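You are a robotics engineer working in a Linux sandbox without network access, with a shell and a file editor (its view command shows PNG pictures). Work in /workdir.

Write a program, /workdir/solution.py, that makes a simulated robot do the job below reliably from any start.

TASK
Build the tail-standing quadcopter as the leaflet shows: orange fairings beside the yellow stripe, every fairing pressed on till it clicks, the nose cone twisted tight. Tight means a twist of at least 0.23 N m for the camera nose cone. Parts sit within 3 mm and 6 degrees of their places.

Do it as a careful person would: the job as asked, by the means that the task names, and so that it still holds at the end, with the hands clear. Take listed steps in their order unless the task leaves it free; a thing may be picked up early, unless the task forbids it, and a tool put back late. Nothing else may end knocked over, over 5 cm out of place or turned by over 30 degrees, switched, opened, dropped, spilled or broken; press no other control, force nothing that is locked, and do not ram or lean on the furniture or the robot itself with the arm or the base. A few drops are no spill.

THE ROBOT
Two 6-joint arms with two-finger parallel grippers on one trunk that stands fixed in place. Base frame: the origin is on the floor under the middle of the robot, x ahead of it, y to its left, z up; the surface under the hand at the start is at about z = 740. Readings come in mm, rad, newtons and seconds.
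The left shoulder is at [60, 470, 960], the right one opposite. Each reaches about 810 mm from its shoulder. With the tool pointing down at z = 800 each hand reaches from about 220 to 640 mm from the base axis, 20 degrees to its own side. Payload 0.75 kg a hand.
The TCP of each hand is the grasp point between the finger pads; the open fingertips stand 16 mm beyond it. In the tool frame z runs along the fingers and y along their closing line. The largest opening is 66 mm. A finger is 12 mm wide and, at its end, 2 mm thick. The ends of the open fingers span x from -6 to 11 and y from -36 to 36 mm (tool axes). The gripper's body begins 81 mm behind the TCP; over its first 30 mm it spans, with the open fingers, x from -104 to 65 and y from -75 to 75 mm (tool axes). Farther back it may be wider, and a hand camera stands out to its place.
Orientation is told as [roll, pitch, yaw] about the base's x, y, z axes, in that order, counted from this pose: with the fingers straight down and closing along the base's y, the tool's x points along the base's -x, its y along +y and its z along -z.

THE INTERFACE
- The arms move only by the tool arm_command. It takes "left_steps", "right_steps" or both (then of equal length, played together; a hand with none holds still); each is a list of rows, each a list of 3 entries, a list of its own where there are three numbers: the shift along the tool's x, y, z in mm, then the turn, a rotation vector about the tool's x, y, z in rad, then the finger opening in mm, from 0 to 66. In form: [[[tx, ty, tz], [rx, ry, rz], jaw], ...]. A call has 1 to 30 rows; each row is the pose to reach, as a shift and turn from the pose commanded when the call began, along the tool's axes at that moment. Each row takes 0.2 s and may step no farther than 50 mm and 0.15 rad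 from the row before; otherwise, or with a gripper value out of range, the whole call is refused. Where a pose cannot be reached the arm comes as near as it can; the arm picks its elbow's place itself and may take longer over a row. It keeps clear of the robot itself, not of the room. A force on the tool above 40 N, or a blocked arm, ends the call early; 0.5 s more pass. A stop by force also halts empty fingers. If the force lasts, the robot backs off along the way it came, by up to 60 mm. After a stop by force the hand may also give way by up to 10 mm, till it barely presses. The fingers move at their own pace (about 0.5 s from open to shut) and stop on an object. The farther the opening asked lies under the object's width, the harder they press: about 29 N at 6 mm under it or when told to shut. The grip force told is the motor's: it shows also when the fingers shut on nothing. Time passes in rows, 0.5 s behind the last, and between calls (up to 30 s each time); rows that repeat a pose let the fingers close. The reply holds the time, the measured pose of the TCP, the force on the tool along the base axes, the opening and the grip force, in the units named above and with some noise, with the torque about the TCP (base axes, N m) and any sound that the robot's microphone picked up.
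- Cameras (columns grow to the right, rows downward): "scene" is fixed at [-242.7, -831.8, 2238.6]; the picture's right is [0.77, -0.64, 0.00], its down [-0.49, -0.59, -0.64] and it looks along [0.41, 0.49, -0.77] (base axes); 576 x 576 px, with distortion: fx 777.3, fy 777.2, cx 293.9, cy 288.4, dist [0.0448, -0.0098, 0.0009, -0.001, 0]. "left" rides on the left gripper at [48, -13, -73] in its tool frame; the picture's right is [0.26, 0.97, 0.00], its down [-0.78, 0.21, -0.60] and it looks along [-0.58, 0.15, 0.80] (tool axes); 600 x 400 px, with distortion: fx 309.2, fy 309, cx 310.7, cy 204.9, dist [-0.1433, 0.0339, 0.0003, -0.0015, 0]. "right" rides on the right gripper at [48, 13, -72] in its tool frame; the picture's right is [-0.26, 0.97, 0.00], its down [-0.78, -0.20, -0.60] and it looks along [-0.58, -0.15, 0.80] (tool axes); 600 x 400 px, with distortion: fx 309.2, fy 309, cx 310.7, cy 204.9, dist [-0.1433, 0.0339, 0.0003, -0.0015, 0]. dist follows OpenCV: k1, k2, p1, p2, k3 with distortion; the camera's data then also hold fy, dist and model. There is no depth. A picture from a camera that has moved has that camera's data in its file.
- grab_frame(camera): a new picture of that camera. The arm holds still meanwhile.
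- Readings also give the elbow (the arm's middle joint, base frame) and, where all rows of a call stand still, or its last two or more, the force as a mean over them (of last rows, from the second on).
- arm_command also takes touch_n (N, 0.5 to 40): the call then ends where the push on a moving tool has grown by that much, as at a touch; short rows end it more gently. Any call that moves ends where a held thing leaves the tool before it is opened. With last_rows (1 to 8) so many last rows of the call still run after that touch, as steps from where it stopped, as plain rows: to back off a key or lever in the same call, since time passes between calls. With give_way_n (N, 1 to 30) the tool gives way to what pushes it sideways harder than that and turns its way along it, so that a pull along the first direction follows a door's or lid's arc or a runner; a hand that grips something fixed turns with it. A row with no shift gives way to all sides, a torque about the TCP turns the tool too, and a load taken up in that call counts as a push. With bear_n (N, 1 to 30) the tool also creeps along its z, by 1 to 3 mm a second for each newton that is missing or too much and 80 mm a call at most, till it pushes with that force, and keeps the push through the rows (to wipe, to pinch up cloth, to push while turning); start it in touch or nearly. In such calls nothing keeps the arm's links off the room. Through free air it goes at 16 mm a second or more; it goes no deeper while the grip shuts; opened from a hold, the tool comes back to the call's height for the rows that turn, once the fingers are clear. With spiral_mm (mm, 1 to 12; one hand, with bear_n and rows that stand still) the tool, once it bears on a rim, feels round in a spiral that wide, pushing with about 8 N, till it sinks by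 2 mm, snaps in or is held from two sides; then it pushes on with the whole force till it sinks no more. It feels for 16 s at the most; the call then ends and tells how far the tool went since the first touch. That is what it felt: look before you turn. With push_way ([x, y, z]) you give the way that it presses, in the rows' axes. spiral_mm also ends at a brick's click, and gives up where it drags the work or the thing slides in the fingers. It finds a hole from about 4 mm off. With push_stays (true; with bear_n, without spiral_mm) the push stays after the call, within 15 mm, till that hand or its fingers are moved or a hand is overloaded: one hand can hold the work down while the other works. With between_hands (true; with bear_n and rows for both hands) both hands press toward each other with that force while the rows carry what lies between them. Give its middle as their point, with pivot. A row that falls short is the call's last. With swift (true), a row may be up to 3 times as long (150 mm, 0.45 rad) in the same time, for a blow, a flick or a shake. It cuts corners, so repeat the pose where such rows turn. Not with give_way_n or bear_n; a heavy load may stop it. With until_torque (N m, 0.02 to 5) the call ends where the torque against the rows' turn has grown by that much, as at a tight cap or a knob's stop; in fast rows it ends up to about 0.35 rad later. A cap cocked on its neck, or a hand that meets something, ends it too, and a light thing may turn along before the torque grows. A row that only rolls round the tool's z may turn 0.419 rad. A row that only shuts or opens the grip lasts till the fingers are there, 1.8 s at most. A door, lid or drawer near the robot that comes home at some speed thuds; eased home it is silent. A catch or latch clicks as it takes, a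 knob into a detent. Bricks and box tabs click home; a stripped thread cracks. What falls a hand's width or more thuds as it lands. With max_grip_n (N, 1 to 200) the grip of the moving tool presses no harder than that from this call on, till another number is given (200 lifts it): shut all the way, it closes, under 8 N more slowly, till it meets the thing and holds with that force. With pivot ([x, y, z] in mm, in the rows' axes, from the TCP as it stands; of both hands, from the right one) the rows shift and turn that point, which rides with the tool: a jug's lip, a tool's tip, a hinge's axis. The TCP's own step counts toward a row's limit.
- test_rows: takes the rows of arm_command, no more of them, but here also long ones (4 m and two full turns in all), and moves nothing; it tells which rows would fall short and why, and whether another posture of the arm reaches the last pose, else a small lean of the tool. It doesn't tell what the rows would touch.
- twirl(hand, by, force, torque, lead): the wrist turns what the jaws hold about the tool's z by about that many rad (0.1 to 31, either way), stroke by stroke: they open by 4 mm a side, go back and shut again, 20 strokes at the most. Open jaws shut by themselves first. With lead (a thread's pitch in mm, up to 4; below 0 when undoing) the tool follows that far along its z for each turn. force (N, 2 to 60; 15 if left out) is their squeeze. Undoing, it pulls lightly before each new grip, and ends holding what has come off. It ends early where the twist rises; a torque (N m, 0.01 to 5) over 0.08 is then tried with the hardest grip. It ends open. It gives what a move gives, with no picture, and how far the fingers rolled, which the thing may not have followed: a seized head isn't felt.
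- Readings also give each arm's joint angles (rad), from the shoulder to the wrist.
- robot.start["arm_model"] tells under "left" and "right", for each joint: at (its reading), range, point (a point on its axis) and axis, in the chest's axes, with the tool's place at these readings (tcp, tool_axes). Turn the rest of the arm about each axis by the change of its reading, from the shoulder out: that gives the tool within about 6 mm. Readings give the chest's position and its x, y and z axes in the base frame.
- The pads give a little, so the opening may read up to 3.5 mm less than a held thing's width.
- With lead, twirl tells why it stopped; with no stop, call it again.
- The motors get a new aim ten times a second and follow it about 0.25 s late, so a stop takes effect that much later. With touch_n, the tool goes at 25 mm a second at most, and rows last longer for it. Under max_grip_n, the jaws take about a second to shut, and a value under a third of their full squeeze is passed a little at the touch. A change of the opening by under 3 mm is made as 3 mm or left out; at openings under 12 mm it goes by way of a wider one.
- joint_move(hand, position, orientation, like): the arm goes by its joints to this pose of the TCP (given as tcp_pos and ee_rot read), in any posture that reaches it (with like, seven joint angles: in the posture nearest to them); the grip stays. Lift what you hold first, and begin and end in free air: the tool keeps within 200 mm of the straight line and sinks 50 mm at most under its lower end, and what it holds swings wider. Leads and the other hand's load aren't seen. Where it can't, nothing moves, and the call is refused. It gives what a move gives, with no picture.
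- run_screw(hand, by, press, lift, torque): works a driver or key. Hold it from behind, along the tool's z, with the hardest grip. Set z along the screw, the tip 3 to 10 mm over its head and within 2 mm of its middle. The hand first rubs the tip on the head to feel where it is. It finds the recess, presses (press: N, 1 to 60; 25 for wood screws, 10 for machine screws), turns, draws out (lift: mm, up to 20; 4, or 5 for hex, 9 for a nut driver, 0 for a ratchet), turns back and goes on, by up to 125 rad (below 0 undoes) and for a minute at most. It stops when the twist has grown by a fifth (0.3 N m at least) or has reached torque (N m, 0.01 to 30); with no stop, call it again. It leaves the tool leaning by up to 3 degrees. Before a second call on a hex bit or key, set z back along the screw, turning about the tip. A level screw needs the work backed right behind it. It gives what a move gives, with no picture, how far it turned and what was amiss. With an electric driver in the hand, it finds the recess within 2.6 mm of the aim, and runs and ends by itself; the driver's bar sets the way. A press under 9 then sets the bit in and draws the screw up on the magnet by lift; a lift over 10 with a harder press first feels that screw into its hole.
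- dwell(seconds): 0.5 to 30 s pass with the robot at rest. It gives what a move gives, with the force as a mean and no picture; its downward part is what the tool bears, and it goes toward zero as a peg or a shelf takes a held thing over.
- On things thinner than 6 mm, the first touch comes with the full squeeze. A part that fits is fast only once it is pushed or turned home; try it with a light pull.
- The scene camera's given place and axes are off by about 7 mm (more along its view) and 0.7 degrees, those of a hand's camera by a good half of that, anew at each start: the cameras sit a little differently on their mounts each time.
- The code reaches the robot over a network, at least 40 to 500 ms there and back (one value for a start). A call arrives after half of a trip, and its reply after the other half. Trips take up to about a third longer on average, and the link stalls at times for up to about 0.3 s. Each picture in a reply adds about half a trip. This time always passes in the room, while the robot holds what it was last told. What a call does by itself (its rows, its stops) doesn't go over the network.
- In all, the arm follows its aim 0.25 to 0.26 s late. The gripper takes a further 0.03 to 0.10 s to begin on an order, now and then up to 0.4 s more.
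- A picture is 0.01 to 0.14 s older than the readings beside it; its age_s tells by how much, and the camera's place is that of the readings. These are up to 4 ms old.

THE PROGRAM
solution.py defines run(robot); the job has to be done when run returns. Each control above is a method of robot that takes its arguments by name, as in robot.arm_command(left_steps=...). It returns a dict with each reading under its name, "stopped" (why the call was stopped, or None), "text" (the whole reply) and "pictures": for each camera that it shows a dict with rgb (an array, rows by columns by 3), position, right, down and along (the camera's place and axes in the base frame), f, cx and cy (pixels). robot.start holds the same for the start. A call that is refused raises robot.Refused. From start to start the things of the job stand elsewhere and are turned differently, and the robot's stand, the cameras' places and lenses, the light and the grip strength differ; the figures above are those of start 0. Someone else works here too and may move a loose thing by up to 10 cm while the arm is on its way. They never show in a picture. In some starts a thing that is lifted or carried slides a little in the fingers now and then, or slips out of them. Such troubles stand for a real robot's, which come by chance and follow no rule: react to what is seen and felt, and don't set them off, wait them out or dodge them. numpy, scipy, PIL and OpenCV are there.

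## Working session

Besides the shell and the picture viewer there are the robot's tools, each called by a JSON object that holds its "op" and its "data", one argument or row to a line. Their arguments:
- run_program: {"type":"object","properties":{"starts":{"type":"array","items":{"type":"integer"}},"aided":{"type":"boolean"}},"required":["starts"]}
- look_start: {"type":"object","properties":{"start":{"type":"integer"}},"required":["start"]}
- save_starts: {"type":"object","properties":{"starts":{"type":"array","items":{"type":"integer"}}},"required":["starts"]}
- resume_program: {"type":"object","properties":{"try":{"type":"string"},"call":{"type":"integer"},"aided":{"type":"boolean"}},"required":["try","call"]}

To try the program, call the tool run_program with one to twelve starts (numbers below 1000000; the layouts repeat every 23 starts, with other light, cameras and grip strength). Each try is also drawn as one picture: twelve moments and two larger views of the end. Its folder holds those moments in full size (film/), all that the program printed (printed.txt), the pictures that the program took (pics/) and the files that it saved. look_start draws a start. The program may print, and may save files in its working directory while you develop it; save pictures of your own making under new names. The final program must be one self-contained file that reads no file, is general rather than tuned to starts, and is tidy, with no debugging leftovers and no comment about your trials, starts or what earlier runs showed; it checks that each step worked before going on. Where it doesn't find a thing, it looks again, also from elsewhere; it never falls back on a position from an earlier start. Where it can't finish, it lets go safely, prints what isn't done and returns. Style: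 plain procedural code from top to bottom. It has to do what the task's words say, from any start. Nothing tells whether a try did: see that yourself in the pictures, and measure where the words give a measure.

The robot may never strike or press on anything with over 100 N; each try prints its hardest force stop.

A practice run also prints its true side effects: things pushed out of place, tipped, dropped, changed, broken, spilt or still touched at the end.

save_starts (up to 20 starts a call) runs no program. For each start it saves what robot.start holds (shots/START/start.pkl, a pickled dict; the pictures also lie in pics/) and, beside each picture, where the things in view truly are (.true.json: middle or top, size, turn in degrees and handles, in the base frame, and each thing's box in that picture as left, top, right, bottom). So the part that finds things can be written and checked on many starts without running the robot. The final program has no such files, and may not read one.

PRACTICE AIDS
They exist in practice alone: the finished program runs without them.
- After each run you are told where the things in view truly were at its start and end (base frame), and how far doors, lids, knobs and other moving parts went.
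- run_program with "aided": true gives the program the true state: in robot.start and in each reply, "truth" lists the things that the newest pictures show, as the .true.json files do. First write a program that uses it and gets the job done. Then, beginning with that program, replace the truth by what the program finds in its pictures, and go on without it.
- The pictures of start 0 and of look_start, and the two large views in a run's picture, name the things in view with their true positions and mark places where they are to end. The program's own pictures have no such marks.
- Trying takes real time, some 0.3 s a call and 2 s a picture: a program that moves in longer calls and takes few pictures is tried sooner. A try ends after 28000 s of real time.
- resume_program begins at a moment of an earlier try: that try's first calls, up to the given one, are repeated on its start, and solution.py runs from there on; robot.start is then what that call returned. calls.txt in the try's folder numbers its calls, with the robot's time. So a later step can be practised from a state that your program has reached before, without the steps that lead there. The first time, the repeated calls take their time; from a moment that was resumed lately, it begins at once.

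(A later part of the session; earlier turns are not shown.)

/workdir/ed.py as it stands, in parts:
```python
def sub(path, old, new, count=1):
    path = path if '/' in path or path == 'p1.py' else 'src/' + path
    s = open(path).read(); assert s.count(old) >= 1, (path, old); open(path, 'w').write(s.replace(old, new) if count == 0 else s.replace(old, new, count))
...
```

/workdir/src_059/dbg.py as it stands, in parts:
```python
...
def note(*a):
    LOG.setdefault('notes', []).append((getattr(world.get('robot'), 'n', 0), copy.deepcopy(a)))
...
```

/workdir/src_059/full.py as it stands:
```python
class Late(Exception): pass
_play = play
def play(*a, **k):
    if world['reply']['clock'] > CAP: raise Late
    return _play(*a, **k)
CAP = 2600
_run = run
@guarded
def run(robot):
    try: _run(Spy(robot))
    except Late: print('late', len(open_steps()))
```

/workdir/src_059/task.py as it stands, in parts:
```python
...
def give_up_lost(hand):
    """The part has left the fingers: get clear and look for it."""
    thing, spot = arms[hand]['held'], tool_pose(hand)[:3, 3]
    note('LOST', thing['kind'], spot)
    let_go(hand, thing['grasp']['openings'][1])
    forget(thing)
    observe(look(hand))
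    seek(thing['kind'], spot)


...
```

```bash
cd /workdir && cat src/plan.py
```

```text
# ---------------------------------------------------------------- where parts go, and how a hand gets them there

TIP = np.array([3.3, 0, 13])
LOOK_BACK = 95.0
# By how many mm the room that is wanted around the hand is cut down, step by step, where there is no other way.
SLACKS = (0.0, 1.2, 2.4, 4.0, 5.5)
LEANS, WING_LEANS = (12, 24, 33, 40, 46, 51, 56, 62, 68), (0, 10, 20, 30, 38, 45, 51, 56, 61, 66)
RIGHTING_LEANS, SHIFTING_LEANS = (44, 50, 56, 62), (75, 90, 105, 120, 135)


def pinch(point, headings, leans, width, openings, cost=0.0, use='standing', short=0.0, rolls=None):
    """Grasps with the fingertips at a point of a part, or short of it; T is the tool's pose in the part's frame.

    width is what the jaws then read, and openings are the roomy and the tight one to come with.
    A grasp is of use for a 'standing' or a 'lying' part, or is a 'makeshift' that only gets a standing one into the open."""
    angles = itertools.product(headings, np.radians(leans), np.radians(rolls or ((0, 180) if use == 'lying' else (0,))))
    return [dict(T=pose(point - R @ (TIP + [0, 0, short]), R), point=np.array(point, float), width=width, openings=openings,
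                 cost=cost, use=use) for R in itertools.starmap(leaning, angles)]


CONE_HEADINGS = np.arange(24) * np.pi / 12
FAIRING_GRASPS = (pinch((0, 0, 14), [0], LEANS, 33.6, (48, 41)) + pinch((0, 0, 23), [0], LEANS, 33.6, (48, 41), 1)
                  + pinch((0, 0, 23), np.arange(3) * np.pi / 72, range(37, 50, 2), 33.6, (46, 41), 3, 'makeshift', -5, (-34, 34))
                  + pinch((0, 0, 15), [0], RIGHTING_LEANS + SHIFTING_LEANS, 33.6, (52, 44), use='lying'))
GRASPS = dict(
    wing=(pinch((24, 0, 26), [0, np.pi], WING_LEANS, 11.4, (32, 21)) + pinch((20, 0, 37), [0, np.pi], WING_LEANS, 11.4, (32, 21), 0.4)
          + pinch((26.9, 3, 24), [-QUARTER_TURN], RIGHTING_LEANS + (75, 90), 52.5, (66, 62), use='lying')
          + pinch((26.9, -3, 24), [QUARTER_TURN], RIGHTING_LEANS + (75, 90), 52.5, (66, 62), use='lying')),
    motor=(pinch((0, 0, 13), [0], LEANS, 12.3, (24, 20))
           + pinch((0, 0, 13), [0], RIGHTING_LEANS + (68,), 12.3, (36, 24), use='lying', rolls=(0,))
           + pinch((0, 0, 13), [0], RIGHTING_LEANS, 12.3, (36, 24), 6, 'lying', rolls=(180,))
           + pinch((0, 0, -11), [0], SHIFTING_LEANS, 20.5, (42, 32), use='lying')),
    orange=FAIRING_GRASPS,
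    white=FAIRING_GRASPS,
    battery=(pinch((0, 0, 58), [0], LEANS, 26.8, (46, 39)) + pinch((0, 0, 66), [0], LEANS, 26.8, (46, 39), 1)
             + pinch((0, 0, 58), [-0.3, 0.3], LEANS, 26.8, (46, 39), 3, 'makeshift')
             + pinch((0, 0, 66), [-0.3, 0.3], LEANS, 26.8, (46, 39), 4, 'makeshift')
             + pinch((0, 0, 45), [0], RIGHTING_LEANS + SHIFTING_LEANS, 26.8, (46, 39), use='lying')),
    cone=(pinch((0, 0, 22), CONE_HEADINGS, LEANS, 54.5, (66, 62)) + pinch((0, 0, 33), CONE_HEADINGS, LEANS, 54.5, (66, 62), 1)
          + pinch((0, 0, 43), CONE_HEADINGS, LEANS, 53.5, (66, 62), 3, 'makeshift')
          + pinch((0, 0, 43), CONE_HEADINGS, LEANS[-4:], 52.0, (66, 62), 5, 'makeshift', short=7)
          + pinch((0, 0, 26), [np.pi], RIGHTING_LEANS + (68,) + SHIFTING_LEANS, 54.5, (66, 62), use='lying')))
# The point of each part that leads into its seat.
FEET = dict(dict.fromkeys(GRASPS, (0, 0, 0)), wing=(2.1, 0, 0), motor=(0, 0, MOTOR_FOOT))
# For each sort of seat, in mm above a part's place there: where its foot meets the rim, how far down it must
# come to be surely in, and how far down it must be led before it may be let go.
SEATS = dict(slot=(71, 58, 50), ring=(22.4, 18, 13), stand=(22.4, 18, 10), cap=(FLANGE_TOP, 2.8, 0), bay=(56, 52, 25), nose=(6, 4.4, 3),
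             table=(0, 0, 0))
# And the height at which it may be moved sideways over the seat and what stands up from that.
CLEAR_HEIGHTS = dict(slot=83, ring=40, stand=40, cap=27, bay=68, nose=34, table=15)
BEARERS = dict(ring='slot', cap='ring')


def table_seat(T):
    return 'table', tuple(T.flat)


def seat_pose(seat):
    """Where a part ends in a seat."""
    sort, k = seat
    if sort == 'table':
        return np.reshape(k, (4, 4))
    if sort == 'stand':
        return bearer_of(seat)['T'] @ pose((STAND_SEATS[k], 0, STAND_HEIGHT))
    if sort == 'ring':
        return levelled(bearer_of(seat)['T'] @ pose((RING_PLACE, 0, RING_HEIGHT)))
    if sort == 'cap':
        return levelled(bearer_of(seat)['T'])
    if sort == 'slot':
        return world['fuselage'] @ pose(R=Rz(DIAGONALS[k])) @ pose((RAIL_PLACE, 0, SLOT_FLOOR))
    if sort == 'bay':
        return world['fuselage'] @ pose((0, 0, BAY_FLOOR), Rz(DIAGONALS[0]))
    return world['fuselage'] @ pose((0, 0, SHOULDER_RING), Rz(QUARTER_TURN))


def steps():
    """The leaflet's steps as (kind, seat); within each step the seats far from the robot come first."""
    far_first = sorted(range(4), key=lambda k: -(Rz(world['stripe'] + DIAGONALS[k])[:2, 0] @ [1, 0.1]))
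    return ([('wing', ('slot', k)) for k in far_first] + [('motor', ('ring', k)) for k in far_first]
            + [('orange' if np.cos(DIAGONALS[k]) < 0 else 'white', ('cap', k)) for k in far_first]
            + [('battery', ('bay', 0)), ('cone', ('nose', 0))])


def bearer_of(seat):
    """The thing that a seat is part of, unless that is the fuselage or the table."""
    if seat[0] == 'stand':
        return next(iter(things_of('stand')), None)
    return thing_at(BEARERS[seat[0]], seat[1]) if seat[0] in BEARERS else None


def seat_exists(seat):
    return bearer_of(seat) is not None or seat[0] not in ('stand', *BEARERS)


def vacant_seats(kind):
    """The seats for a kind of part that exist by now and are empty."""
    seats = [('stand', k) for k in range(4) if kind == 'motor']
    seats += [seat for part, seat in steps() if part == kind] if world['ready'] else []
    return [seat for seat in seats if seat_exists(seat) and not thing_at(*seat)]


def holds_for(kind, use, leans=None):
    """Holds (hand, number of the grasp) of one use, if wanted only those that lean within a range of degrees."""
    low, high = leans or (0, 180)
    return [(hand, number) for hand in HANDS for number, grasp in enumerate(GRASPS[kind])
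            if grasp['use'] == use and low - 1 < np.degrees(np.arccos(-grasp['T'][2, 2])) < high + 1]


def backed(T, distance):
    """A tool pose drawn back along the fingers; a hand that leans far over its camera is righted a little on the way."""
    lean = np.arccos(np.clip(-T[2, 2], -1, 1)) * (T[2, 0] < 0)
    return T @ pose((0, 0, -distance), Ry(0.45 * max(lean - 0.45, 0) * distance / LOOK_BACK))


def strain(q):
    """How awkward a posture is: nearly stretched, with a straight wrist, or much twisted."""
    beyond = np.maximum([0.75 - q[2], 0.55 - q[4], q[4] - 1.9, abs(q[3]) - 1.1, abs(q[5]) - 1.5], 0)
    return ((beyond / [0.22, 0.22, 0.2, 1.0, 1.0]) ** 2).sum()


def crowding(hand, q, opening, solids, slack=0.0):
    """How tight the room around the hand is; endless where it might touch."""
    balls = balls_of(hand, q, opening)
    over_table = balls[:, 2] - balls[:, 3] - world['jig'][2, 3] + 0.2 * MARGINS
    room = (np.minimum(gaps(balls, solids), over_table) + slack + world['slack']) / MARGINS
    fingers = 2 * len(FINGER_BALLS)
    lack = np.maximum([1 - room[:fingers].min(), 1 - room[fingers:].min()], 0)
    return np.inf if lack.max() > 0.75 else 4 * (lack ** 2).sum()


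def station_cost(hand, tool, rise, opening, width, solids, limit=np.inf, slack=0.0):
    """The cost of opening and shutting the fingers at a tool pose that the hand reaches along them or from rise mm above."""
    reach = 602.0 + 0.7 * min(slack + world['slack'], 2)
    q = joints_for(hand, tool, reach)
    over = None if q is None else joints_for(hand, raised(tool, rise), reach + 0.5)
    if over is None:
        return np.inf
    cost = max(strain(q), strain(over)) + 0.7 * (1 + tool[2, 2]) + 6 * tool[2, 1] ** 2
    if cost < limit:
        cost += max(crowding(hand, q, jaws, solids, slack) for jaws in (opening, width))
    for distance in (25, 55, LOOK_BACK):
        q = joints_for(hand, backed(tool, distance), reach) if cost < limit else None
        if q is None:
            return np.inf
        cost += 0.3 * crowding(hand, q, opening, solids, slack)
    return cost


def pressing_cost(hand, tool):
    """The shoulder needs travel to spare if the hand is to press down from a pose."""
    q = joints_for(hand, tool, 604.0)
    return np.inf if q is None else (max(q[1] - JOINT_HIGH[1] + 0.065, 0) / 0.03) ** 2


def best_station(hand, kind, T, grasp, rise, solids, tight, slack=0.0):
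    """The best way to have a part at T in this grasp: its cost, the turn of the part about its axis, and the jaws' opening."""
    pressed = KINDS[kind]['shape'] is FAIRING and T[2, 3] > world['jig'][2, 3] + 40
    spins = np.arange(0, FULL - 0.01, KINDS[kind]['period'] or np.pi / (48 if pressed else 24))
    tools = T @ np.array([pose(R=Rz(spin)) for spin in spins]) @ grasp['T']
    spans = np.linalg.norm(tools[:, :3, 3] - HAND_LENGTH * tools[:, :3, 2] - arms[hand]['shoulder'], axis=1)
    best = np.inf, 0.0, 66
    for k in np.argsort(spans):
        if spans[k] < 620 and tools[k, 2, 2] < -0.3 and abs(tools[k, 2, 1]) < 0.42:
            for opening, extra in zip(grasp['openings'], np.add((0, tight), pressing_cost(hand, tools[k]) if pressed else 0)):
                if extra < best[0]:
                    cost = station_cost(hand, tools[k], rise, opening, grasp['width'], solids, best[0] - extra, slack)
                    best = min(best, (cost + extra, spins[k], opening))
    return best


def stations(kind, T, rise, holds, solids, tight=1.0):
    """The best station for each of the holds that will do for a part at T."""
    found = {}
    for hand, number in holds:
        if np.linalg.norm(T[:3, 3] - arms[hand]['shoulder']) < 850:
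            cost, spin, opening = best_station(hand, kind, T, GRASPS[kind][number], rise + 10, solids, tight)
            if cost < np.inf:
                found[hand, number] = cost + GRASPS[kind][number]['cost'], spin, opening
    return found


def placings(kind, seat, holds, solids, tight=1.0):
    """The stations for letting a part go in a seat."""
    free = SEATS[seat[0]][2]
    return stations(kind, raised(seat_pose(seat), free), CLEAR_HEIGHTS[seat[0]] - 10 - free, holds, solids, tight)


def depth_of(thing):
    """How far a part must rise to be out of its seat."""
    return max(SEATS[thing['seat'][0]][0] - gap(thing['T'], seat_pose(thing['seat']))[2], 0) if thing['seat'] else 0


def least_cost(options):
    return min(options.values(), default=(np.inf,))[0]


def surroundings(*left_out, more=()):
    return solids_of(bodies_but(*left_out) + [(TRUNK, pose())] + list(more))


def pickings(thing, solids):
    """The stations for picking a part up; holds that failed on it cost more."""
    kind, found = thing['kind'], {}
    for use in ('lying',) if is_lying(thing['T']) else ('standing', 'makeshift'):
        if least_cost(found) > 3:
            found.update(stations(kind, thing['T'], depth_of(thing), holds_for(kind, use), solids))
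    return {hold: (cost + 0.5 * len(thing['misses']) + thing['misses'].count(hold), *rest) for hold, (cost, *rest) in found.items()}


def stopovers(kind, rest, solids):
    """Free seats in which a part may wait, upright or in another rest, each with a cost for nearness to other things."""
    if kind == 'motor' and rest is None:
        return [(seat, 0.0) for seat in vacant_seats(kind)]
    period = KINDS[kind]['period'] if rest is None else FULL
    found = []
    for x, y in itertools.product(range(295, 600, 55), range(-480, 481, 60)):
        for yaw in np.arange(0, period - 0.01, np.pi / 6) if period else [0.0]:
            T = pose((x, y, world['jig'][2, 3]), Rz(yaw)) @ (pose() if rest is None else rest)
            room = gaps(balls_in(KINDS[kind]['shape'], T), solids, 70.0).min()
            if room > 22:
                found.append((table_seat(T), ((70 - room) / 45) ** 2))
    return found


def cheapest(options, count):
    """The cheapest few holds of each hand."""
    ranked = sorted(options, key=options.get)
    return [hold for hand in HANDS for hold in [hold for hold in ranked if hold[0] == hand][:count]]


def move_of(cost, thing, hold, station, seat):
    grasp = GRASPS[thing['kind']][hold[1]]
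    grasp = dict(grasp, T=pose(R=Rz(station[1])) @ grasp['T'])
    return dict(cost=cost, thing=thing, hold=hold, hand=hold[0], grasp=grasp, opening=station[2], seat=seat)


def cheapest_move(moves):
    return min(filter(None, moves), key=lambda move: move['cost'], default=None)


def plan_stopover(thing, picking, onward, rest=None, future=()):
    """The best move to a stopover from which one of the onward holds, each with its further cost, can take the part."""
    kind, solids, later = thing['kind'], surroundings(thing), surroundings(thing, more=future)
    first, best = cheapest(picking, 4), None
    for stop, nearness in sorted(stopovers(kind, rest, later) if picking else [], key=lambda entry: entry[1]):
        limit = best['cost'] - 0.1 - least_cost(picking) - nearness if best else np.inf
        holds = [hold for hold in onward if onward[hold] < limit]
        taking = stations(kind, seat_pose(stop), SEATS[stop[0]][0], holds, later)
        further = min((cost + onward[hold] for hold, (cost, _, _) in taking.items()), default=np.inf)
        if further < limit and np.abs(gap(seat_pose(stop), thing['T']) / [20, 20, 20, 0.2, 0.2, 0.2]).max() > 1:
            putting = placings(kind, stop, first, solids)
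            best = cheapest_move([best] + [move_of(picking[hold][0] + cost + nearness + further, thing, hold, picking[hold], stop)
                                           for hold, (cost, _, _) in putting.items()])
    return best


def plan_move(things, seat, placing):
    """The next move that brings one of the standing things toward the seat: straight there, or to a stopover first."""
    picks = [(thing, pickings(thing, surroundings(thing))) for thing in things]
    best = cheapest_move(move_of(station[0] + placing[hold][0], thing, hold, station, seat)
                         for thing, picking in picks for hold, station in picking.items() if hold in placing)
    thing, picking = min(picks, key=lambda pick: least_cost(pick[1]))
    if least_cost(picking) + least_cost(placing) + 2.5 < (best['cost'] if best else np.inf):
        detour = plan_stopover(thing, picking, {hold: placing[hold][0] + 2.5 for hold in cheapest(placing, 3)})
        best = cheapest_move([best, detour and detour['seat'] != seat and detour])
    return best


def finished_shapes():
    """The wings and fairings as they will stand on the fuselage."""
    wings = [seat_pose(('slot', k)) for k in range(4)]
    return [(WING, T) for T in wings] + [(FAIRING, T @ pose((RING_PLACE, 0, RING_HEIGHT))) for T in wings]


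def loose_parts():
    return [thing for thing in things_of(*GRASPS) if thing['seat'] is None]


def plan_opening(thing, picking):
    """A move that stands a part up in the open or, if it lies awkwardly for that, lays it down better."""
    kind, future = thing['kind'], finished_shapes()
    easy = [hold for hold in holds_for(kind, 'standing', (30, 33)) if GRASPS[kind][hold[1]]['cost'] == 0]
    easy = dict.fromkeys(easy[::len(easy) // 8 + 1], 0.0)
    if not is_lying(thing['T']):
        return plan_stopover(thing, picking, easy, None, future)
    righting = holds_for(kind, 'lying', (0, 68))
    move = plan_stopover(thing, {hold: picking[hold] for hold in righting if hold in picking}, easy, None, future)
    if move is None or move['cost'] > 7:
        flattest = max(KINDS[kind]['rests'], key=lambda rest: rest[2, :2] @ thing['T'][2, :2] - abs(rest[2, 2]))
        onward = dict.fromkeys(holds_for(kind, 'lying', (56, 56)), 4.0)
        move = cheapest_move([move, plan_stopover(thing, picking, onward, flattest, future)])
    return move


def plan_clearing(thing):
    """A move that sets a part in the open or, where no hand gets at it, the neighbour that is most in the way."""
    picking = pickings(thing, surroundings(thing))
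    moves = [plan_opening(thing, picking)]
    if moves[0] is None or least_cost(picking) > 4:
        neighbours = [near for near in loose_parts() if near is not thing and np.linalg.norm((near['T'] - thing['T'])[:3, 3]) < 170]
        gains = [(least_cost(pickings(thing, surroundings(thing, near))), np.linalg.norm((near['T'] - thing['T'])[:3, 3]), k)
                 for k, near in enumerate(neighbours)]
        for cost, _, k in sorted(gains):
            if moves[0] is None or cost < least_cost(picking) - 2:
                move = plan_opening(neighbours[k], pickings(neighbours[k], surroundings(neighbours[k])))
                if move:
                    return move
    return moves[0]


def shut_in_part():
    """A part that can hardly be picked up once the wings stand on the fuselage, the one that is easiest now."""
    costs = []
    for thing in loose_parts():
        if thing['kind'] != 'wing':
            later = least_cost(pickings(thing, surroundings(thing, more=finished_shapes())))
            now = least_cost(pickings(thing, surroundings(thing))) if later > 2.5 else later
            if later == np.inf or later > now + 1.5:
                costs.append((now, thing))
    return min(costs, key=lambda entry: entry[0], default=(0, None))[1]


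# ---------------------------------------------------------------- travelling

def moving_balls(hand, q):
    """Spheres for the arm and for what it holds."""
    arm = arms[hand]
    balls = balls_of(hand, q, max(arm['jaw'], arm['width']))
    held = arm['held']
    return np.vstack([balls, balls_in(KINDS[held['kind']]['shape'], tool_at(hand, q) @ held['grip'])]) if held else balls


def ascent(hand, q, floor):
    """Joint vectors that lead up from q till the hand and its load are above the floor."""
    balls, T = moving_balls(hand, q), tool_at(hand, q)
    height = floor - (balls[:, 2] - balls[:, 3]).min()
    return straight(hand, T, within_reach(hand, raised(T, height), 600.0), 25.0) if height > 3 else []


def travel(hand, goal):
    """Go up, across and down to a joint vector, no higher than is needed to pass over everything."""
    arm, table = arms[hand], world['jig'][2, 3]
    solids = surroundings(arm['held'])
    apart = balls_of(other(hand), arms[other(hand)]['q'], 66)
    best = 0.0, None
    for floor in (100, 165, 220, 290):
        up, down = ascent(hand, arm['q'], table + floor), ascent(hand, goal, table + floor)
        if up is None or down is None:
            continue
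        first, last = ([arm['q']] + up)[-1], ([goal] + down)[-1]
        across = np.linspace(first, last, int(np.abs(last - first).max() / 0.04) + 2)
        room = min([30.0] + [5 * gaps(moving_balls(hand, q), solids).min() for q in up + down])
        for k, q in enumerate(across):
            balls = moving_balls(hand, q)
            spare = min(gaps(balls, solids).min(), (balls[:, 2] - balls[:, 3]).min() - table - 70,
                        (cdist(balls[:, :3], apart[:, :3]) - balls[:, 3:] - apart[:, 3]).min())
            room = min(room, spare * (2 if k in (0, len(across) - 1) else 1))
        if room > best[0]:
            best = room, up + [first, last] + down[::-1] + [goal]
        if room > 20:
            break
    note('travel', floor, best[0])
    return best[1] is not None and drive(hand, best[1], 35.0 if arm['held'] else 45.0)


def rest_posture(hand, eye):
    """A posture beside the table in which the arm hides least of it from the eye."""
    rays = unit(table_grid(50) - eye)

    def shade(q):
        balls = balls_of(hand, q, 66)
        return (np.linalg.norm(np.cross(rays[:, None], balls[:, :3] - eye), axis=2) < balls[:, 3] + 15).any(1).sum() + abs(q[0])

    side = np.sign(arms[hand]['shoulder'][1])
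    return min((np.array([side * swing, tilt, 2.15, 0, 1.3, 0]) for swing in (0.3, 0.6, 0.9, 1.2) for tilt in (-0.75, -0.45)), key=shade)


def park(hand):
    return np.abs(arms[hand]['q'] - arms[hand]['rest']).max() < 0.1 or travel(hand, arms[hand]['rest'])
```

```bash
cd /workdir && cat src/watch.py src/hand.py
```

```text
# ---------------------------------------------------------------- keeping track of things

def rest_of(thing):
    return max(KINDS[thing['kind']]['rests'], key=lambda rest: rest[2, :3] @ thing['T'][2, :3])


def flattened(thing):
    """A thing's pose, put back on the table's level."""
    level = levelled(thing['T'] @ inv(rest_of(thing)))
    level[2, 3] = world['jig'][2, 3]
    return level @ rest_of(thing)


def motors_on_stand():
    return [thing for thing in things_of('motor') if thing['seat'] and thing['seat'][0] == 'stand']


def fits(fit):
    return fit['share'] > 0.3 and fit['colour'] > 0.4 and fit['share'] + fit['colour'] > 1.05


def shifts_within(reach):
    return np.array(list(itertools.product(range(-reach, reach + 1), range(-reach, reach + 1), (-1.2, 0, 1.2))))


def measure_loose(view, thing, others):
    """The best fit of a thing on the table at or near its known pose; lettering and shadows make for false fits nearby."""
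    kind, shape, T = thing['kind'], KINDS[thing['kind']]['shape'], flattened(thing)
    spin = 0.005 if kind == 'cone' and not is_lying(T) else 0.1
    fit = measure(view, kind, T, others, 4.0, spin)
    if fit['share'] > 0.7 or sharpness(view, T) < 0.7 or kind == 'leaflet':
        return fit
    angles = np.arange(-0.4, 0.41, 0.05) if kind in ('battery', 'wing') or is_lying(T) else [0]
    starts = scan(view, shape, [turned(T, angle, middle_of(shape)) for angle in angles], shifts_within(12), others)
    return max([fit] + [measure(view, kind, start, others, 1.5, 0.4 * spin) for start in starts], key=evidence)


def recheck(view, thing):
    """Measure a thing on the table anew if the picture is clear enough for that, and forget it if it isn't there."""
    kind, others = thing['kind'], bodies_but(thing)
    pixels, shown = showing(view, KINDS[kind]['shape'], thing['T'], others)
    if shown < (0.6 if kind == 'leaflet' else 0.3) or sharpness(view, thing['T']) < 0.3:
        return
    clear = clarity(view, thing['T'], shown)
    gone = shown > 0.5 and colour_share(view, kind, pixels) < 0.2
    if clear > 0.6 * min(thing['clarity'], 1.0):
        fit = measure_loose(view, thing, others)
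        note('recheck', kind, gap(fit['T'], thing['T'])[[0, 1, 2, 5]], clear, fit['share'], fit['colour'], shown)
        gone = not fits(fit) and (gone or (clear > 0.3 and (shown > 0.6 or fit['colour'] < 0.3)))
        if fits(fit):
            thing.update(T=fit['T'], seen_in=view['number'], fit=fit, clarity=clear)
            for motor in motors_on_stand() if kind == 'stand' else ():
                motor['T'] = seat_pose(motor['seat'])
    if gone:
        note('gone', kind, thing['T'][:3, 3], clear)
        forget(thing, *(motors_on_stand() if kind == 'stand' else ()))


def reconsider(view, thing):
    """A thing whose edges fit poorly may have fallen over, and a fallen fairing is much like a standing one:
    take the pose that fits clearly better, if there is one."""
    old, fairing = thing['fit'], KINDS[thing['kind']]['shape'] is FAIRING
    fit = best_guess(view, thing['kind'], bodies_but(thing)) if (old['shown'] > 0.6 if fairing else old['share'] < 0.6) else None
    if fit and np.linalg.norm((fit['T'] - thing['T'])[:2, 3]) < 90 and evidence(fit) > 1.25 * evidence(old) + 10:
        if fit['share'] + fit['colour'] > old['share'] + old['colour'] - 0.05 and (fit['share'] > 0.6 or not fairing):
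            note('reconsidered', thing['kind'], gap(fit['T'], thing['T']))
            thing.update(T=fit['T'], fit=fit)


def facing(eye, T):
    """How squarely the lens of a cone at T is seen from a place."""
    lens = T @ LENS
    return unit(eye - lens[:3, 3]) @ lens[:3, 2]


def lens_roughness(view, detail, T, others):
    """The picture's detail where the lens of a cone at T would be, or nan where that can't be seen face on."""
    points = apply(T @ LENS, [(r * np.cos(a + r), r * np.sin(a + r), 0.3) for r in (1.5, 3.5, 5.5, 7) for a in np.arange(12) * np.pi / 6])
    pixels = pixels_of(view, points)
    seen = in_picture(view, pixels) & ~hidden(points, view['T'][:3, 3], others)
    if facing(view['T'][:3, 3], T) < 0.62 or seen.mean() < 0.8:
        return np.nan
    return np.median(sample(detail, pixels[None, seen]))


def face_cone(view, cone):
    """Only its lens, the one rough spot on the smooth dome, tells how the cone is turned. Tells whether it was seen face on.

    A turn that was measured face on gives way to a poorer measurement only if the lens is seen not to be there."""
    others, scale, light = bodies_but(cone), sharpness(view, cone['T'] @ LENS), np.log(view['rgb'].mean(2) + 4)
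    detail = np.abs(cv2.GaussianBlur(light, (0, 0), 0.7 * scale) - cv2.GaussianBlur(light, (0, 0), 1.6 * scale))
    poses = [cone['T'] @ pose(R=Rz(angle)) for angle in np.arange(60) * np.pi / 30]
    rough = np.array([lens_roughness(view, detail, T, others) for T in poses])
    seen, absent = (rough > 0.048).any(), rough[0] < 0.03
    if not (seen or absent):
        return False
    starts = (np.nanargmax(rough) + np.arange(-6, 7)) % 60 if seen else np.flatnonzero(np.isnan(rough))[::2]
    starts = [k for k in starts if not rough[k] < 0.6 * np.nanmax(rough)]
    T = max((measure(view, 'cone', poses[k], others, 0.5, 0.1) for k in starts), key=evidence)['T']
    faced = seen and facing(view['T'][:3, 3], T) > 0.8
    if faced or absent or not cone['faced']:
        cone.update(T=T, faced=faced)
    note('lens', seen, np.degrees(bearing(T[:3, 0])), facing(view['T'][:3, 3], T))
    return faced


def is_cocked(T):
    return T[2, 2] < np.cos(0.06)


def measure_cone(view, T, others):
    """The best fit of the cone on its neck, turned as at T: upright or, if that is clearly better, cocked on the neck's rim."""
    upright = raised(world['fuselage'], SHOULDER_RING) @ pose(R=Rz(bearing((inv(world['fuselage']) @ T)[:3, 0])))
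    best = max((measure(view, 'cone', raised(upright, height), others, 0.8, 0.005, 1.0) for height in (0.5, 2.5)), key=evidence)
    if best['share'] > 0.6:
        return best
    starts = [raised(upright, 4) @ pose(R=turn(Rz(heading)[:, 0] * 0.13)) for heading in np.arange(8) * np.pi / 4]
    fit = max((measure(view, 'cone', start, others, 1.5, 0.005, 1.5, 0.04) for start in starts + [T]), key=evidence)
    return fit if is_cocked(fit['T']) and fit['share'] > 0.45 and fit['count'] > 1.3 * best['count'] else best


def measure_seated(view, kind, seat, T, others):
    """The best fit of a part in a seat: near T, swung as far as a wing's play allows, or as high as it may have stuck."""
    if kind == 'cone':
        return measure_cone(view, T, others)
    shift, spin = dict(slot=(0.5, 0.025), bay=(0.6, 0.02), stand=(2.0, 0)).get(seat[0], (1.5, 0))
    best = measure(view, kind, T, others, shift, spin, 1.0)
    for swing in np.arange(-0.09, 0.1, 0.03) if seat[0] == 'slot' else ():
        fit = measure(view, kind, turned(seat_pose(seat), swing), others, shift, spin, 1.0)
        if fit['count'] > 1.1 * best['count'] + 3:
            best = fit
    if seat[0] == 'stand' and best['share'] < 0.6:
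        starts = scan(view, MOTOR, [T], shifts_within(8), others)
        best = max([best] + [measure(view, kind, start, others, 1.5, 0, 1.0) for start in starts], key=evidence)
    for height in np.arange(4, SEATS[seat[0]][0] + 2, 4) if best['share'] < 0.6 else ():
        fit = measure(view, kind, raised(seat_pose(seat), height), others, shift, spin, 2.0)
        if fit['share'] > best['share'] + 0.15 and fit['count'] > best['count']:
            best = fit
    return best


def least_shown(kind):
    """How much of a seated part must show for it to be judged; motors and the battery are mostly sunk in their seats."""
    return dict(motor=0.15, battery=0.12).get(kind, 0.3)


def is_home(thing):
    return not is_cocked(thing['T']) if thing['kind'] == 'cone' else gap(thing['T'], seat_pose(thing['seat']))[2] < 2


def remeasure(view, thing):
    """Measure a seated part anew. Tells whether it is there, or gives None if the picture can't tell."""
    others = bodies_but(thing)
    if showing(view, KINDS[thing['kind']]['shape'], thing['T'], others)[1] < least_shown(thing['kind']):
        return None
    fit = measure_seated(view, thing['kind'], thing['seat'], thing['T'], others)
    there = fit['share'] > 0.38 and (fits(fit) or fit['share'] > 0.6)
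    if there:
        thing.update(T=fit['T'], seen_in=view['number'])
    return there


def remeasure_fuselage(view):
    """The fuselage has a little play in the jig, so its place is taken anew from every close picture."""
    guess = nudged(world['fuselage'], 0.3 * gap(world['jig'] @ pose(R=Rz(world['stripe'])), world['fuselage']))
    top = np.eye(6)
    top[:3, 3:] = np.cross([0, 0, FUSELAGE_TOP], np.eye(3)).T
    spread = top @ np.diag([0.5, 0.5, 0.25, 0.001, 0.001, 0.01]) ** 2 @ top.T
    fit = match(view, FUSELAGE, guess, spread, bodies_but(), (4, 3, 2, 1.5))
    note('fuselage', apply(fit['T'], [0, 0, FUSELAGE_TOP]) - apply(world['jig'], [0, 0, FUSELAGE_TOP]), fit['share'], fit['count'])
    if fit['share'] > 0.5 and fit['count'] > 60:
        world['fuselage'] = fit['T']


def discover_seated(view, kind, seat):
    """Add the part that the picture shows in a seat that was thought to be empty, if there is one."""
    T, others = seat_pose(seat), bodies_but()
    if sharpness(view, T) > 0.8 and showing(view, KINDS[kind]['shape'], T, others)[1] > 1.6 * least_shown(kind):
        fit = measure_seated(view, kind, seat, T, others)
        if fit['share'] > 0.45 and (kind == 'motor' or fit['colour'] > 0.7):
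            thing = add_thing(kind, fit['T'], seat)
            thing['done'] = seat[0] not in ('stand', 'cap') and is_home(thing)


def observe(view):
    """Bring the list of things up to date with a picture."""
    for thing in sorted(world['things'], key=lambda thing: -sharpness(view, thing['T'])):
        if thing['seat'] is None and (view['camera'] in HANDS or thing['clarity'] < 0.3):
            recheck(view, thing)
    for kind in list(KINDS)[1:]:
        for seat in vacant_seats(kind):
            if missing(kind) and (seat[0] == 'stand' or seat in world['entered']):
                discover_seated(view, kind, seat)
        while missing(kind) and discover(view, kind):
            pass


def take_turn(hand):
    """Get the other arm out of the way."""
    return park(other(hand))


def outlooks(point, distance, hands, shape=None, T=None, others=()):
    """Postures from which a hand's camera sees a point, or the body around it: the easy and unhindered ones first."""
    solids, found = surroundings(), []
    for hand in hands:
        outward = bearing(point - arms[hand]['shoulder'])
        for swing, dip in itertools.product((0, -0.45, 0.45, -0.9, 0.9), (1.05, 0.85, 0.65, 0.45)):
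            tool = viewpoint(hand, point, outward + swing, dip, distance)
            q = joints_for(hand, tool, 598.0)
            if q is not None and tool[2, 3] > world['jig'][2, 3] + 90:
                points = point[None] if shape is None else apply(T, shape['stuffing'][::5])
                blocked = hidden(points, (tool @ camera_mount(hand))[:3, 3], bodies_but() if shape is None else others).mean()
                cost = strain(q) + 3 * crowding(hand, q, 66, solids) + 5 * blocked + (dip - 0.85) ** 2 + 0.3 * swing ** 2
                if cost < np.inf:
                    found.append((cost + 1.0 * (hand != hands[0]), hand, q))
    return [entry[1:] for entry in sorted(found, key=lambda entry: entry[0])]


def look_from(hand, q):
    """A picture from this posture with the fingers out of the way, or None."""
    if not arms[hand]['held']:
        arms[hand]['jaw'] = 66.0
    return look(hand) if take_turn(hand) and travel(hand, q) else None


def nearest_hands(point):
    return sorted(HANDS, key=lambda hand: np.linalg.norm(point - arms[hand]['shoulder']))


def look_over(point, distance=330.0, choice=0):
    """Look at a place on the table with the nearer hand, and note what is there."""
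    found = outlooks(np.array([point[0], point[1], world['jig'][2, 3] + 20]), distance, nearest_hands(np.r_[point[:2], 0]))
    view = look_from(*found[choice % len(found)]) if found else None
    if view:
        observe(view)


def hints(kind):
    """Places at which the scene camera, with both arms out of the way, shows something like a thing of this kind."""
    if not (park('left') and park('right')):
        return []
    view, places = look('scene'), []
    observe(view)
    for _, T in search(view, kind, KINDS[kind]['rests'], bodies_but()) if missing(kind) else ():
        place = apply(T, middle_of(KINDS[kind]['shape']))
        if all(np.linalg.norm(place - known) > 70 for known in places):
            places.append(place)
    return places[:3]


def seek(kind, near):
    """Look for the missing things of a kind: near a place, where the scene camera hints at them, and then all over the table."""
    places = sorted(itertools.product((350, 530, 700), range(-450, 451, 180)), key=lambda place: np.linalg.norm(near[:2] - place))
    if missing(kind):
        look_over(near, 250.0)
    hinted = hints(kind) if missing(kind) else []
    stops = [(place, 230.0, choice) for choice in (0, 5) for place in hinted] + [(near, 230.0, 5)]
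    for stop in stops + [(place, 330.0, 0) for place in places] + [(place, 240.0, 6) for place in places]:
        if missing(kind):
            look_over(*stop)


def inspect(hand, thing, view):
    """The picture in which a seated part is found: this one or, if it leaves doubt, one from a better place. Else None."""
    if remeasure(view, thing):
        return view
    shape = KINDS[thing['kind']]['shape']
    middle = apply(thing['T'], middle_of(shape))
    for hand, q in outlooks(middle, 180.0, (hand, other(hand)), shape, thing['T'], bodies_but(thing))[:7:3]:
        view = look_from(hand, q)
        if view and remeasure(view, thing):
            return view
    return None


def find_lens(cone):
    """Look at the seated cone from one side after another till its lens is seen face on. Tells whether it was."""
    found = outlooks(apply(cone['T'], middle_of(CONE)), 190.0, HANDS, CONE, cone['T'], bodies_but(cone))
    for _ in range(min(3, len(found))):
        square = [facing((tool_at(hand, q) @ camera_mount(hand))[:3, 3], cone['T']) for hand, q in found]
        view = look_from(*found.pop(np.argmax(np.minimum(square, 0.9))))
        if view and remeasure(view, cone) and face_cone(view, cone):
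            return True
    return False


# ---------------------------------------------------------------- getting ready

def jig_candidates(view):
    return [T for _, T in search(view, 'jig', KINDS['jig']['rests'], [])[:5]] if view else []


def place_jig(T):
    world['first_jig'] = world['jig'] = pose([*T[:2, 3], TABLE_HEIGHT], levelled(T)[:3, :3])


def find_jig():
    """Find the jig with the scene camera or, failing that, with the hands' cameras from high above the table."""
    view = look('scene')
    for T in jig_candidates(view):
        fit = max((measure(view, 'jig', T @ pose(R=Rz(yaw)), (), 5.0, 0.1) for yaw in np.arange(-3, 4) * np.pi / 14), key=evidence)
        note('scene jig', fit['T'][:3, 3], bearing(fit['T'][:3, 0]), fit['share'])
        if fit['share'] > 0.45 and fit['count'] > 500:
            place_jig(fit['T'])
            observe(view)
            return True
    for hand, q in outlooks(np.array([np.mean(TABLE_X), 0, TABLE_HEIGHT + 120]), 380.0, HANDS)[::3]:
        view = look_from(hand, q)
        for T in jig_candidates(view):
            place_jig(T)
            if sight_jig(view):
                observe(view)
                park(hand)
                observe(look('scene'))
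                return True
        place_jig(pose())
    return False


def stripe_votes(view):
    """For each quarter turn of the fuselage, how well the picture shows the yellow stripe where it would then be."""
    votes = []
    for k in range(4):
        points = apply(world['jig'] @ pose(R=Rz(k * QUARTER_TURN)), [(-28.5, y, z) for y in (-3, 3) for z in range(76, 123, 5)])
        pixels = pixels_of(view, points)
        seen = pixels[in_picture(view, pixels) & ~hidden(points, view['T'][:3, 3], [(JIG, world['jig'])], 0.4)].round().astype(int)
        votes.append((2 * tints(view)['yellow'][seen[:, 1], seen[:, 0]] - 1).sum())
    return np.array(votes)


def learn_arm(hand):
    """Look at the jig from the postures that tell most about this arm's errors. Gives the votes for the stripe, or None."""
    tried, votes = [], []
    solids = surroundings()
    while len(votes) < 8 and len(tried) < 14:
        target = world['jig'][:3, 3] + [0, 0, 100]
        outward, best = bearing(target - arms[hand]['shoulder']), (-np.inf,)
        choices = ((-0.8, -0.4, 0, 0.4, 0.8), (0.45, 0.7, 0.95), (190, 240), (-1.2, -0.6, 0, 0.6, 1.2))
        for choice in itertools.product(*choices if votes else ((0, -0.3, 0.3), (0.7, 0.9), (240, 290), (0,))):
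            tool = viewpoint(hand, target, outward + choice[0], *choice[1:])
            q = joints_for(hand, tool, 595.0)
            if q is not None and choice not in tried and q[4] > 0.25 and tool[2, 3] > target[2] + 75:
                gain = np.linalg.slogdet(jig_spread(hand, q))[1] if votes else 0
                if gain > best[0] and gaps(balls_of(hand, q, 66), solids).min() > 25:
                    best = gain, choice, q
        if len(best) == 1:
            break
        tried.append(best[1])
        view = look_from(hand, best[2])
        if view and sight_jig(view):
            votes.append(stripe_votes(view))
    return np.sum(votes, 0) if len(votes) >= 5 else None


def get_ready(robot):
    """Find the jig, learn both arms' errors on it, and find the parts. Tells whether the work can begin."""
    begin(robot)
    for hand in HANDS:
        arms[hand]['rest'] = rest_posture(hand, np.array(robot.start['pictures']['scene']['position']))
        drive(hand, [arms[hand]['q'] - [0, 0.15, 0, 0, 0, 0], arms[hand]['rest']])
    if not find_jig():
        return False
    votes = np.zeros(4)
    for hand in HANDS[::-1]:
        seen = learn_arm(hand)
        if seen is None:
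            return False
        votes += seen
        side = np.sign(arms[hand]['shoulder'][1])
        for x, y in ((600, 130), (430, 200), (560, 350)):
            look_over((x, side * y))
    note('stripe', votes)
    world['stripe'] = votes.argmax() * QUARTER_TURN
    world['fuselage'] = world['jig'] @ pose(R=Rz(world['stripe']))
    world['ready'] = True
    for kind in list(KINDS)[1:]:
        seek(kind, (things_of('stand')[0]['T'] if kind == 'motor' and things_of('stand') else world['jig'])[:3, 3])
    return True


# ---------------------------------------------------------------- the gripper's shape

def finger_shape(side):
    """One finger in tool axes, with the inner face of its tip at y = 0."""
    shape = new_shape()
    sections = ((-1.2, 7.8, 0, 2.4, 16.7), (-13.8, 14.8, 3.3, 16.5, -17), (-20.8, 19, 5.4, 23.5, -35), (-27, 22, 7.5, 26.5, -50))
    blade = [(x, y, z) for x0, x1, y0, y1, z in sections for x in (x0, x1) for y in (y0, y1)]
    knuckle = [(18.3 + 9.6 * np.cos(a), y, -49.7 + 9.6 * np.sin(a)) for a in np.arange(12) * np.pi / 6 for y in (7, 26.5)]
    root = list(itertools.product((-38, 16), (7, 29), (-80, -46)))
    for corners in (blade, knuckle, root):
        add_hull(shape, np.array(corners) * [1, side, 1])
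    return shape


FINGERS = {side: finger_shape(side) for side in (-1, 1)}


def fingers_of(hand):
    return [(FINGERS[side], tool_pose(hand) @ pose((0, side * arms[hand]['width'] / 2, 0))) for side in (-1, 1)]


def finger_free(hand, view):
    """The part of a hand camera's picture that its own fingers leave free."""
    doubt = np.sqrt(np.diag(world['spread'])[18 * HANDS.index(hand):][12:15].max())
    return cv2.distanceTransform(1 - cover(view, fingers_of(hand)), cv2.DIST_L2, 3) > 3 + 7 * doubt


FINGER_BALLS = np.array([(x, y, z, r) for xs, y, z, r in (
    ((1, 5.5), 1.5, 14.5, 2.2), ((-1, 3, 7), 3, 9, 3.2), ((-3, 2, 7), 5, 2, 4.5), ((-5, 1, 7), 7.3, -7, 5.8),
    ((-7, 0.5, 8), 10, -17, 7.5), ((-10, 0, 9), 13, -30, 9.5), ((-16, 0, 17), 17, -47, 11.5), ((-8, 11), 17, -65, 14)) for x in xs])
PALM_BALLS = np.array([(x, y, -92, 17) for x in (-3, 11) for y in range(-60, 61, 20)]
                      + [(x, y, -82, 14) for x in (35, 52) for y in (-14, 0, 14)]
                      + [(-83, y, -115, 32) for y in (-8, 8)]
                      + [(-45, 0, -118, 22), (-8, 0, -125, 34), (-5, 0, -160, 38), (0, 0, -200, 42)])
# The room that is wanted around each sphere of the two fingers, the palm and the arm.
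MARGINS = np.repeat([6.0, 15.0, 30.0], [2 * len(FINGER_BALLS), len(PALM_BALLS), 12])
TRUNK = new_shape()
add_hull(TRUNK, list(itertools.product((-300, 200), (-700, 700), (600, 845))))


def balls_of(hand, q, width):
    """Spheres (x, y, z, radius) that cover the gripper and the arm."""
    tool, _, points = chain(hand, q, arms[hand]['errors'])
    finger = FINGER_BALLS + [0, width / 2, 0, 0]
    balls = np.vstack([finger, finger * [1, -1, 1, 1], PALM_BALLS])
    balls[:, :3] = apply(tool, balls[:, :3])
    share = np.linspace(0.15, 1, 6)[:, None]
    links = [np.c_[points[a] + share * (points[b] - points[a]), np.full(6, radius)] for a, b, radius in ((3, 2, 42), (2, 1, 60))]
    return np.vstack([balls] + links)


def balls_in(shape, T):
    """Points at the middles and corners of a body's hulls, as spheres without size."""
    points = np.vstack([np.vstack([corners[::len(corners) // 24 + 1], middle]) for _, middle, _, corners in shape['hulls']])
    return np.c_[apply(T, points), np.zeros(len(points))]


def solids_of(bodies):
    """The planes, middles and radii of the bodies' hulls, in the base frame."""
    hulls = [(planes @ inv(T), apply(T, middle), radius) for shape, T in bodies for planes, middle, radius, _ in shape['hulls']]
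    planes, middles, radii = zip(*hulls)
    return planes, np.array(middles), np.array(radii)


def gaps(balls, solids, enough=30.0):
    """How far each sphere is from the nearest solid, or enough."""
    planes, middles, radii = solids
    least = np.full(len(balls), enough)
    for k in np.flatnonzero((cdist(balls[:, :3], middles) - balls[:, 3:] - radii < enough).any(0)):
        least = np.minimum(least, (balls[:, :3] @ planes[k][:, :3].T + planes[k][:, 3]).max(1) - balls[:, 3])
    return least
```

```bash
cd /workdir && python3 - <<'E'
from ed import *
sub('task.py', """    note('LOST', thing['kind'], spot)
""", """    note('LOST', thing['kind'], spot)
    print('A part (%s) is out of the %s hand before its time; looking for it.' % (thing['kind'], hand))
""")
E
grep -n "def give_up_lost" -A 10 src/task.py; cat src/dbg.py; ./mk.sh dbg.py full.py
```

```text
59:def give_up_lost(hand):
60-    """The part has left the fingers: get clear and look for it."""
61-    thing, spot = arms[hand]['held'], tool_pose(hand)[:3, 3]
62-    note('LOST', thing['kind'], spot)
63-    print('A part (%s) is out of the %s hand before its time; looking for it.' % (thing['kind'], hand))
64-    let_go(hand, thing['grasp']['openings'][1])
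65-    forget(thing)
66-    observe(look(hand))
67-    seek(thing['kind'], spot)
68-
69-

import pickle, time, copy, os, sys
np.set_printoptions(suppress=True, precision=2, linewidth=200)
LOG = dict(calls=[], pics=[]); T0 = time.time()
def slim(r): return {k: v for k, v in r.items() if k not in ('pictures', 'arm_model')}
class Spy:
    def __init__(s, robot, n0=0):
        s.r = robot; s.start = robot.start; s.Refused = robot.Refused; s.n = n0; s.truth = robot.start.get('truth')
    def __getattr__(s, name):
        f = getattr(s.r, name)
        def call(**kw):
            s.n += 1
            flush()
            t0 = time.time(); r = f(**kw); LOG['t_' + name] = LOG.get('t_' + name, 0) + time.time() - t0
            if r.get('truth'): s.truth = r['truth']
            e = dict(n=s.n, name=name, kw={k: v for k, v in kw.items() if 'steps' not in k}, r=slim(r), tag=LOG.get('tag', ''),
                     aim={h: arms[h]['aim'].copy() for h in arms if 'aim' in arms[h]})
            with open('calls.pkl', 'ab') as out: pickle.dump(e, out)
            if name == 'grab_frame':
                c = kw['camera']
                LOG['pics'].append(dict(n=s.n, tag=LOG.get('tag', ''), cam=c, r=r, state=slim(world['reply']), snap=snapshot(True)))
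            else:
                ex = [l for l in r['text'].split('\n') if not l.startswith(('left_', 'right_', 'chest', 'clock', 'stop')) and 'joints allow' not in l]
                if ex or r['stopped']: note('!!', (r['stopped'] or '')[:110], ' | '.join(ex)[:220])
            return r
        return call
def flush():
    if LOG['pics']:
        with open('log.pkl', 'ab') as out: pickle.dump(dict(LOG['pics'].pop(), after=snapshot(True)), out)
    if LOG.get('notes'):
        with open('notes.txt', 'a') as out: out.write(''.join('%d %s\n' % (n, ' '.join(fmt(x) for x in a)) for n, a in LOG.pop('notes')))
def snapshot(light=False):
    memo = {id(t['view']): 0 for t in world.get('things', []) + [a['held'] for a in arms.values() if a['held']] if 'view' in t}
    return copy.deepcopy(({k: v for k, v in world.items() if k not in ('robot', 'reply') and not (light and k in ('sightings', 'scene'))}, arms), memo)
def checkpoint(name):
    pickle.dump((world['robot'].n, snapshot()), open(f'cp_{name}.pkl', 'wb')); print('CP', name, world['robot'].n)
def restore(robot, path, call=None):
    import glob
    n, (w, a) = pickle.load(open(glob.glob('/workdir/runs/' + path)[0], 'rb'))
    world.clear(); world.update(w); arms.update(a); world['robot'] = Spy(robot, call or n)
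    if 'left_tcp_pos' in robot.start: take_readings(robot.start)
    else: take_readings(world['robot'].dwell(seconds=0.5))
def dump():
    print('real', int(time.time() - T0), {k[2:]: int(v) for k, v in LOG.items() if k.startswith('t_')})
    import resource; print('MB', resource.getrusage(0).ru_maxrss // 1024, 'cpu', int(time.process_time())); flush()
def tag(t): LOG['tag'] = t
def truth(name):
    t = world['robot'].truth
    t = t['things'] if isinstance(t, dict) and 'things' in t else t
    return [x for x in t if x['name'] == name]
D = np.radians
def guarded(f):
    def run(robot):
        try: f(robot)
        except Exception:
            import traceback; print(traceback.format_exc()[-1200:])
        dump()
    return run
def note(*a):
    LOG.setdefault('notes', []).append((getattr(world.get('robot'), 'n', 0), copy.deepcopy(a)))
def fmt(x):
    if isinstance(x, (float, np.floating)): return '%.2f' % x
    if isinstance(x, (np.ndarray, list)): return '[' + ' '.join(('%.1f' if abs(v) > 0.25 else '%.2f') % v for v in x) + ']'
    if isinstance(x, tuple) and len(x) == 16: return '%.0f,%.0f,%.0f,z%.1f' % (x[3], x[7], np.degrees(np.arctan2(x[4], x[0])), x[10])
    if isinstance(x, tuple): return '(' + ','.join(fmt(v) for v in x) + ')'
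    return str(x)
def stage():
    take_readings(world['robot'].dwell(seconds=0.5))
    pickle.dump((world['robot'].n, snapshot()), open(f"cp_{world['robot'].n}.pkl", 'wb')); note('CP', len(open_steps()), 'open', world['reply']['clock'])
_measure_seated = measure_seated
def measure_seated(view, kind, seat, T, others):
    best = _measure_seated(view, kind, seat, T, others)
    note('seated', kind, seat, gap(best['T'], seat_pose(seat))[[0, 1, 2, 5]], best['share'], best['colour'], best['shown'], 'COCKED' * int(is_cocked(best['T'])))
    return best
```

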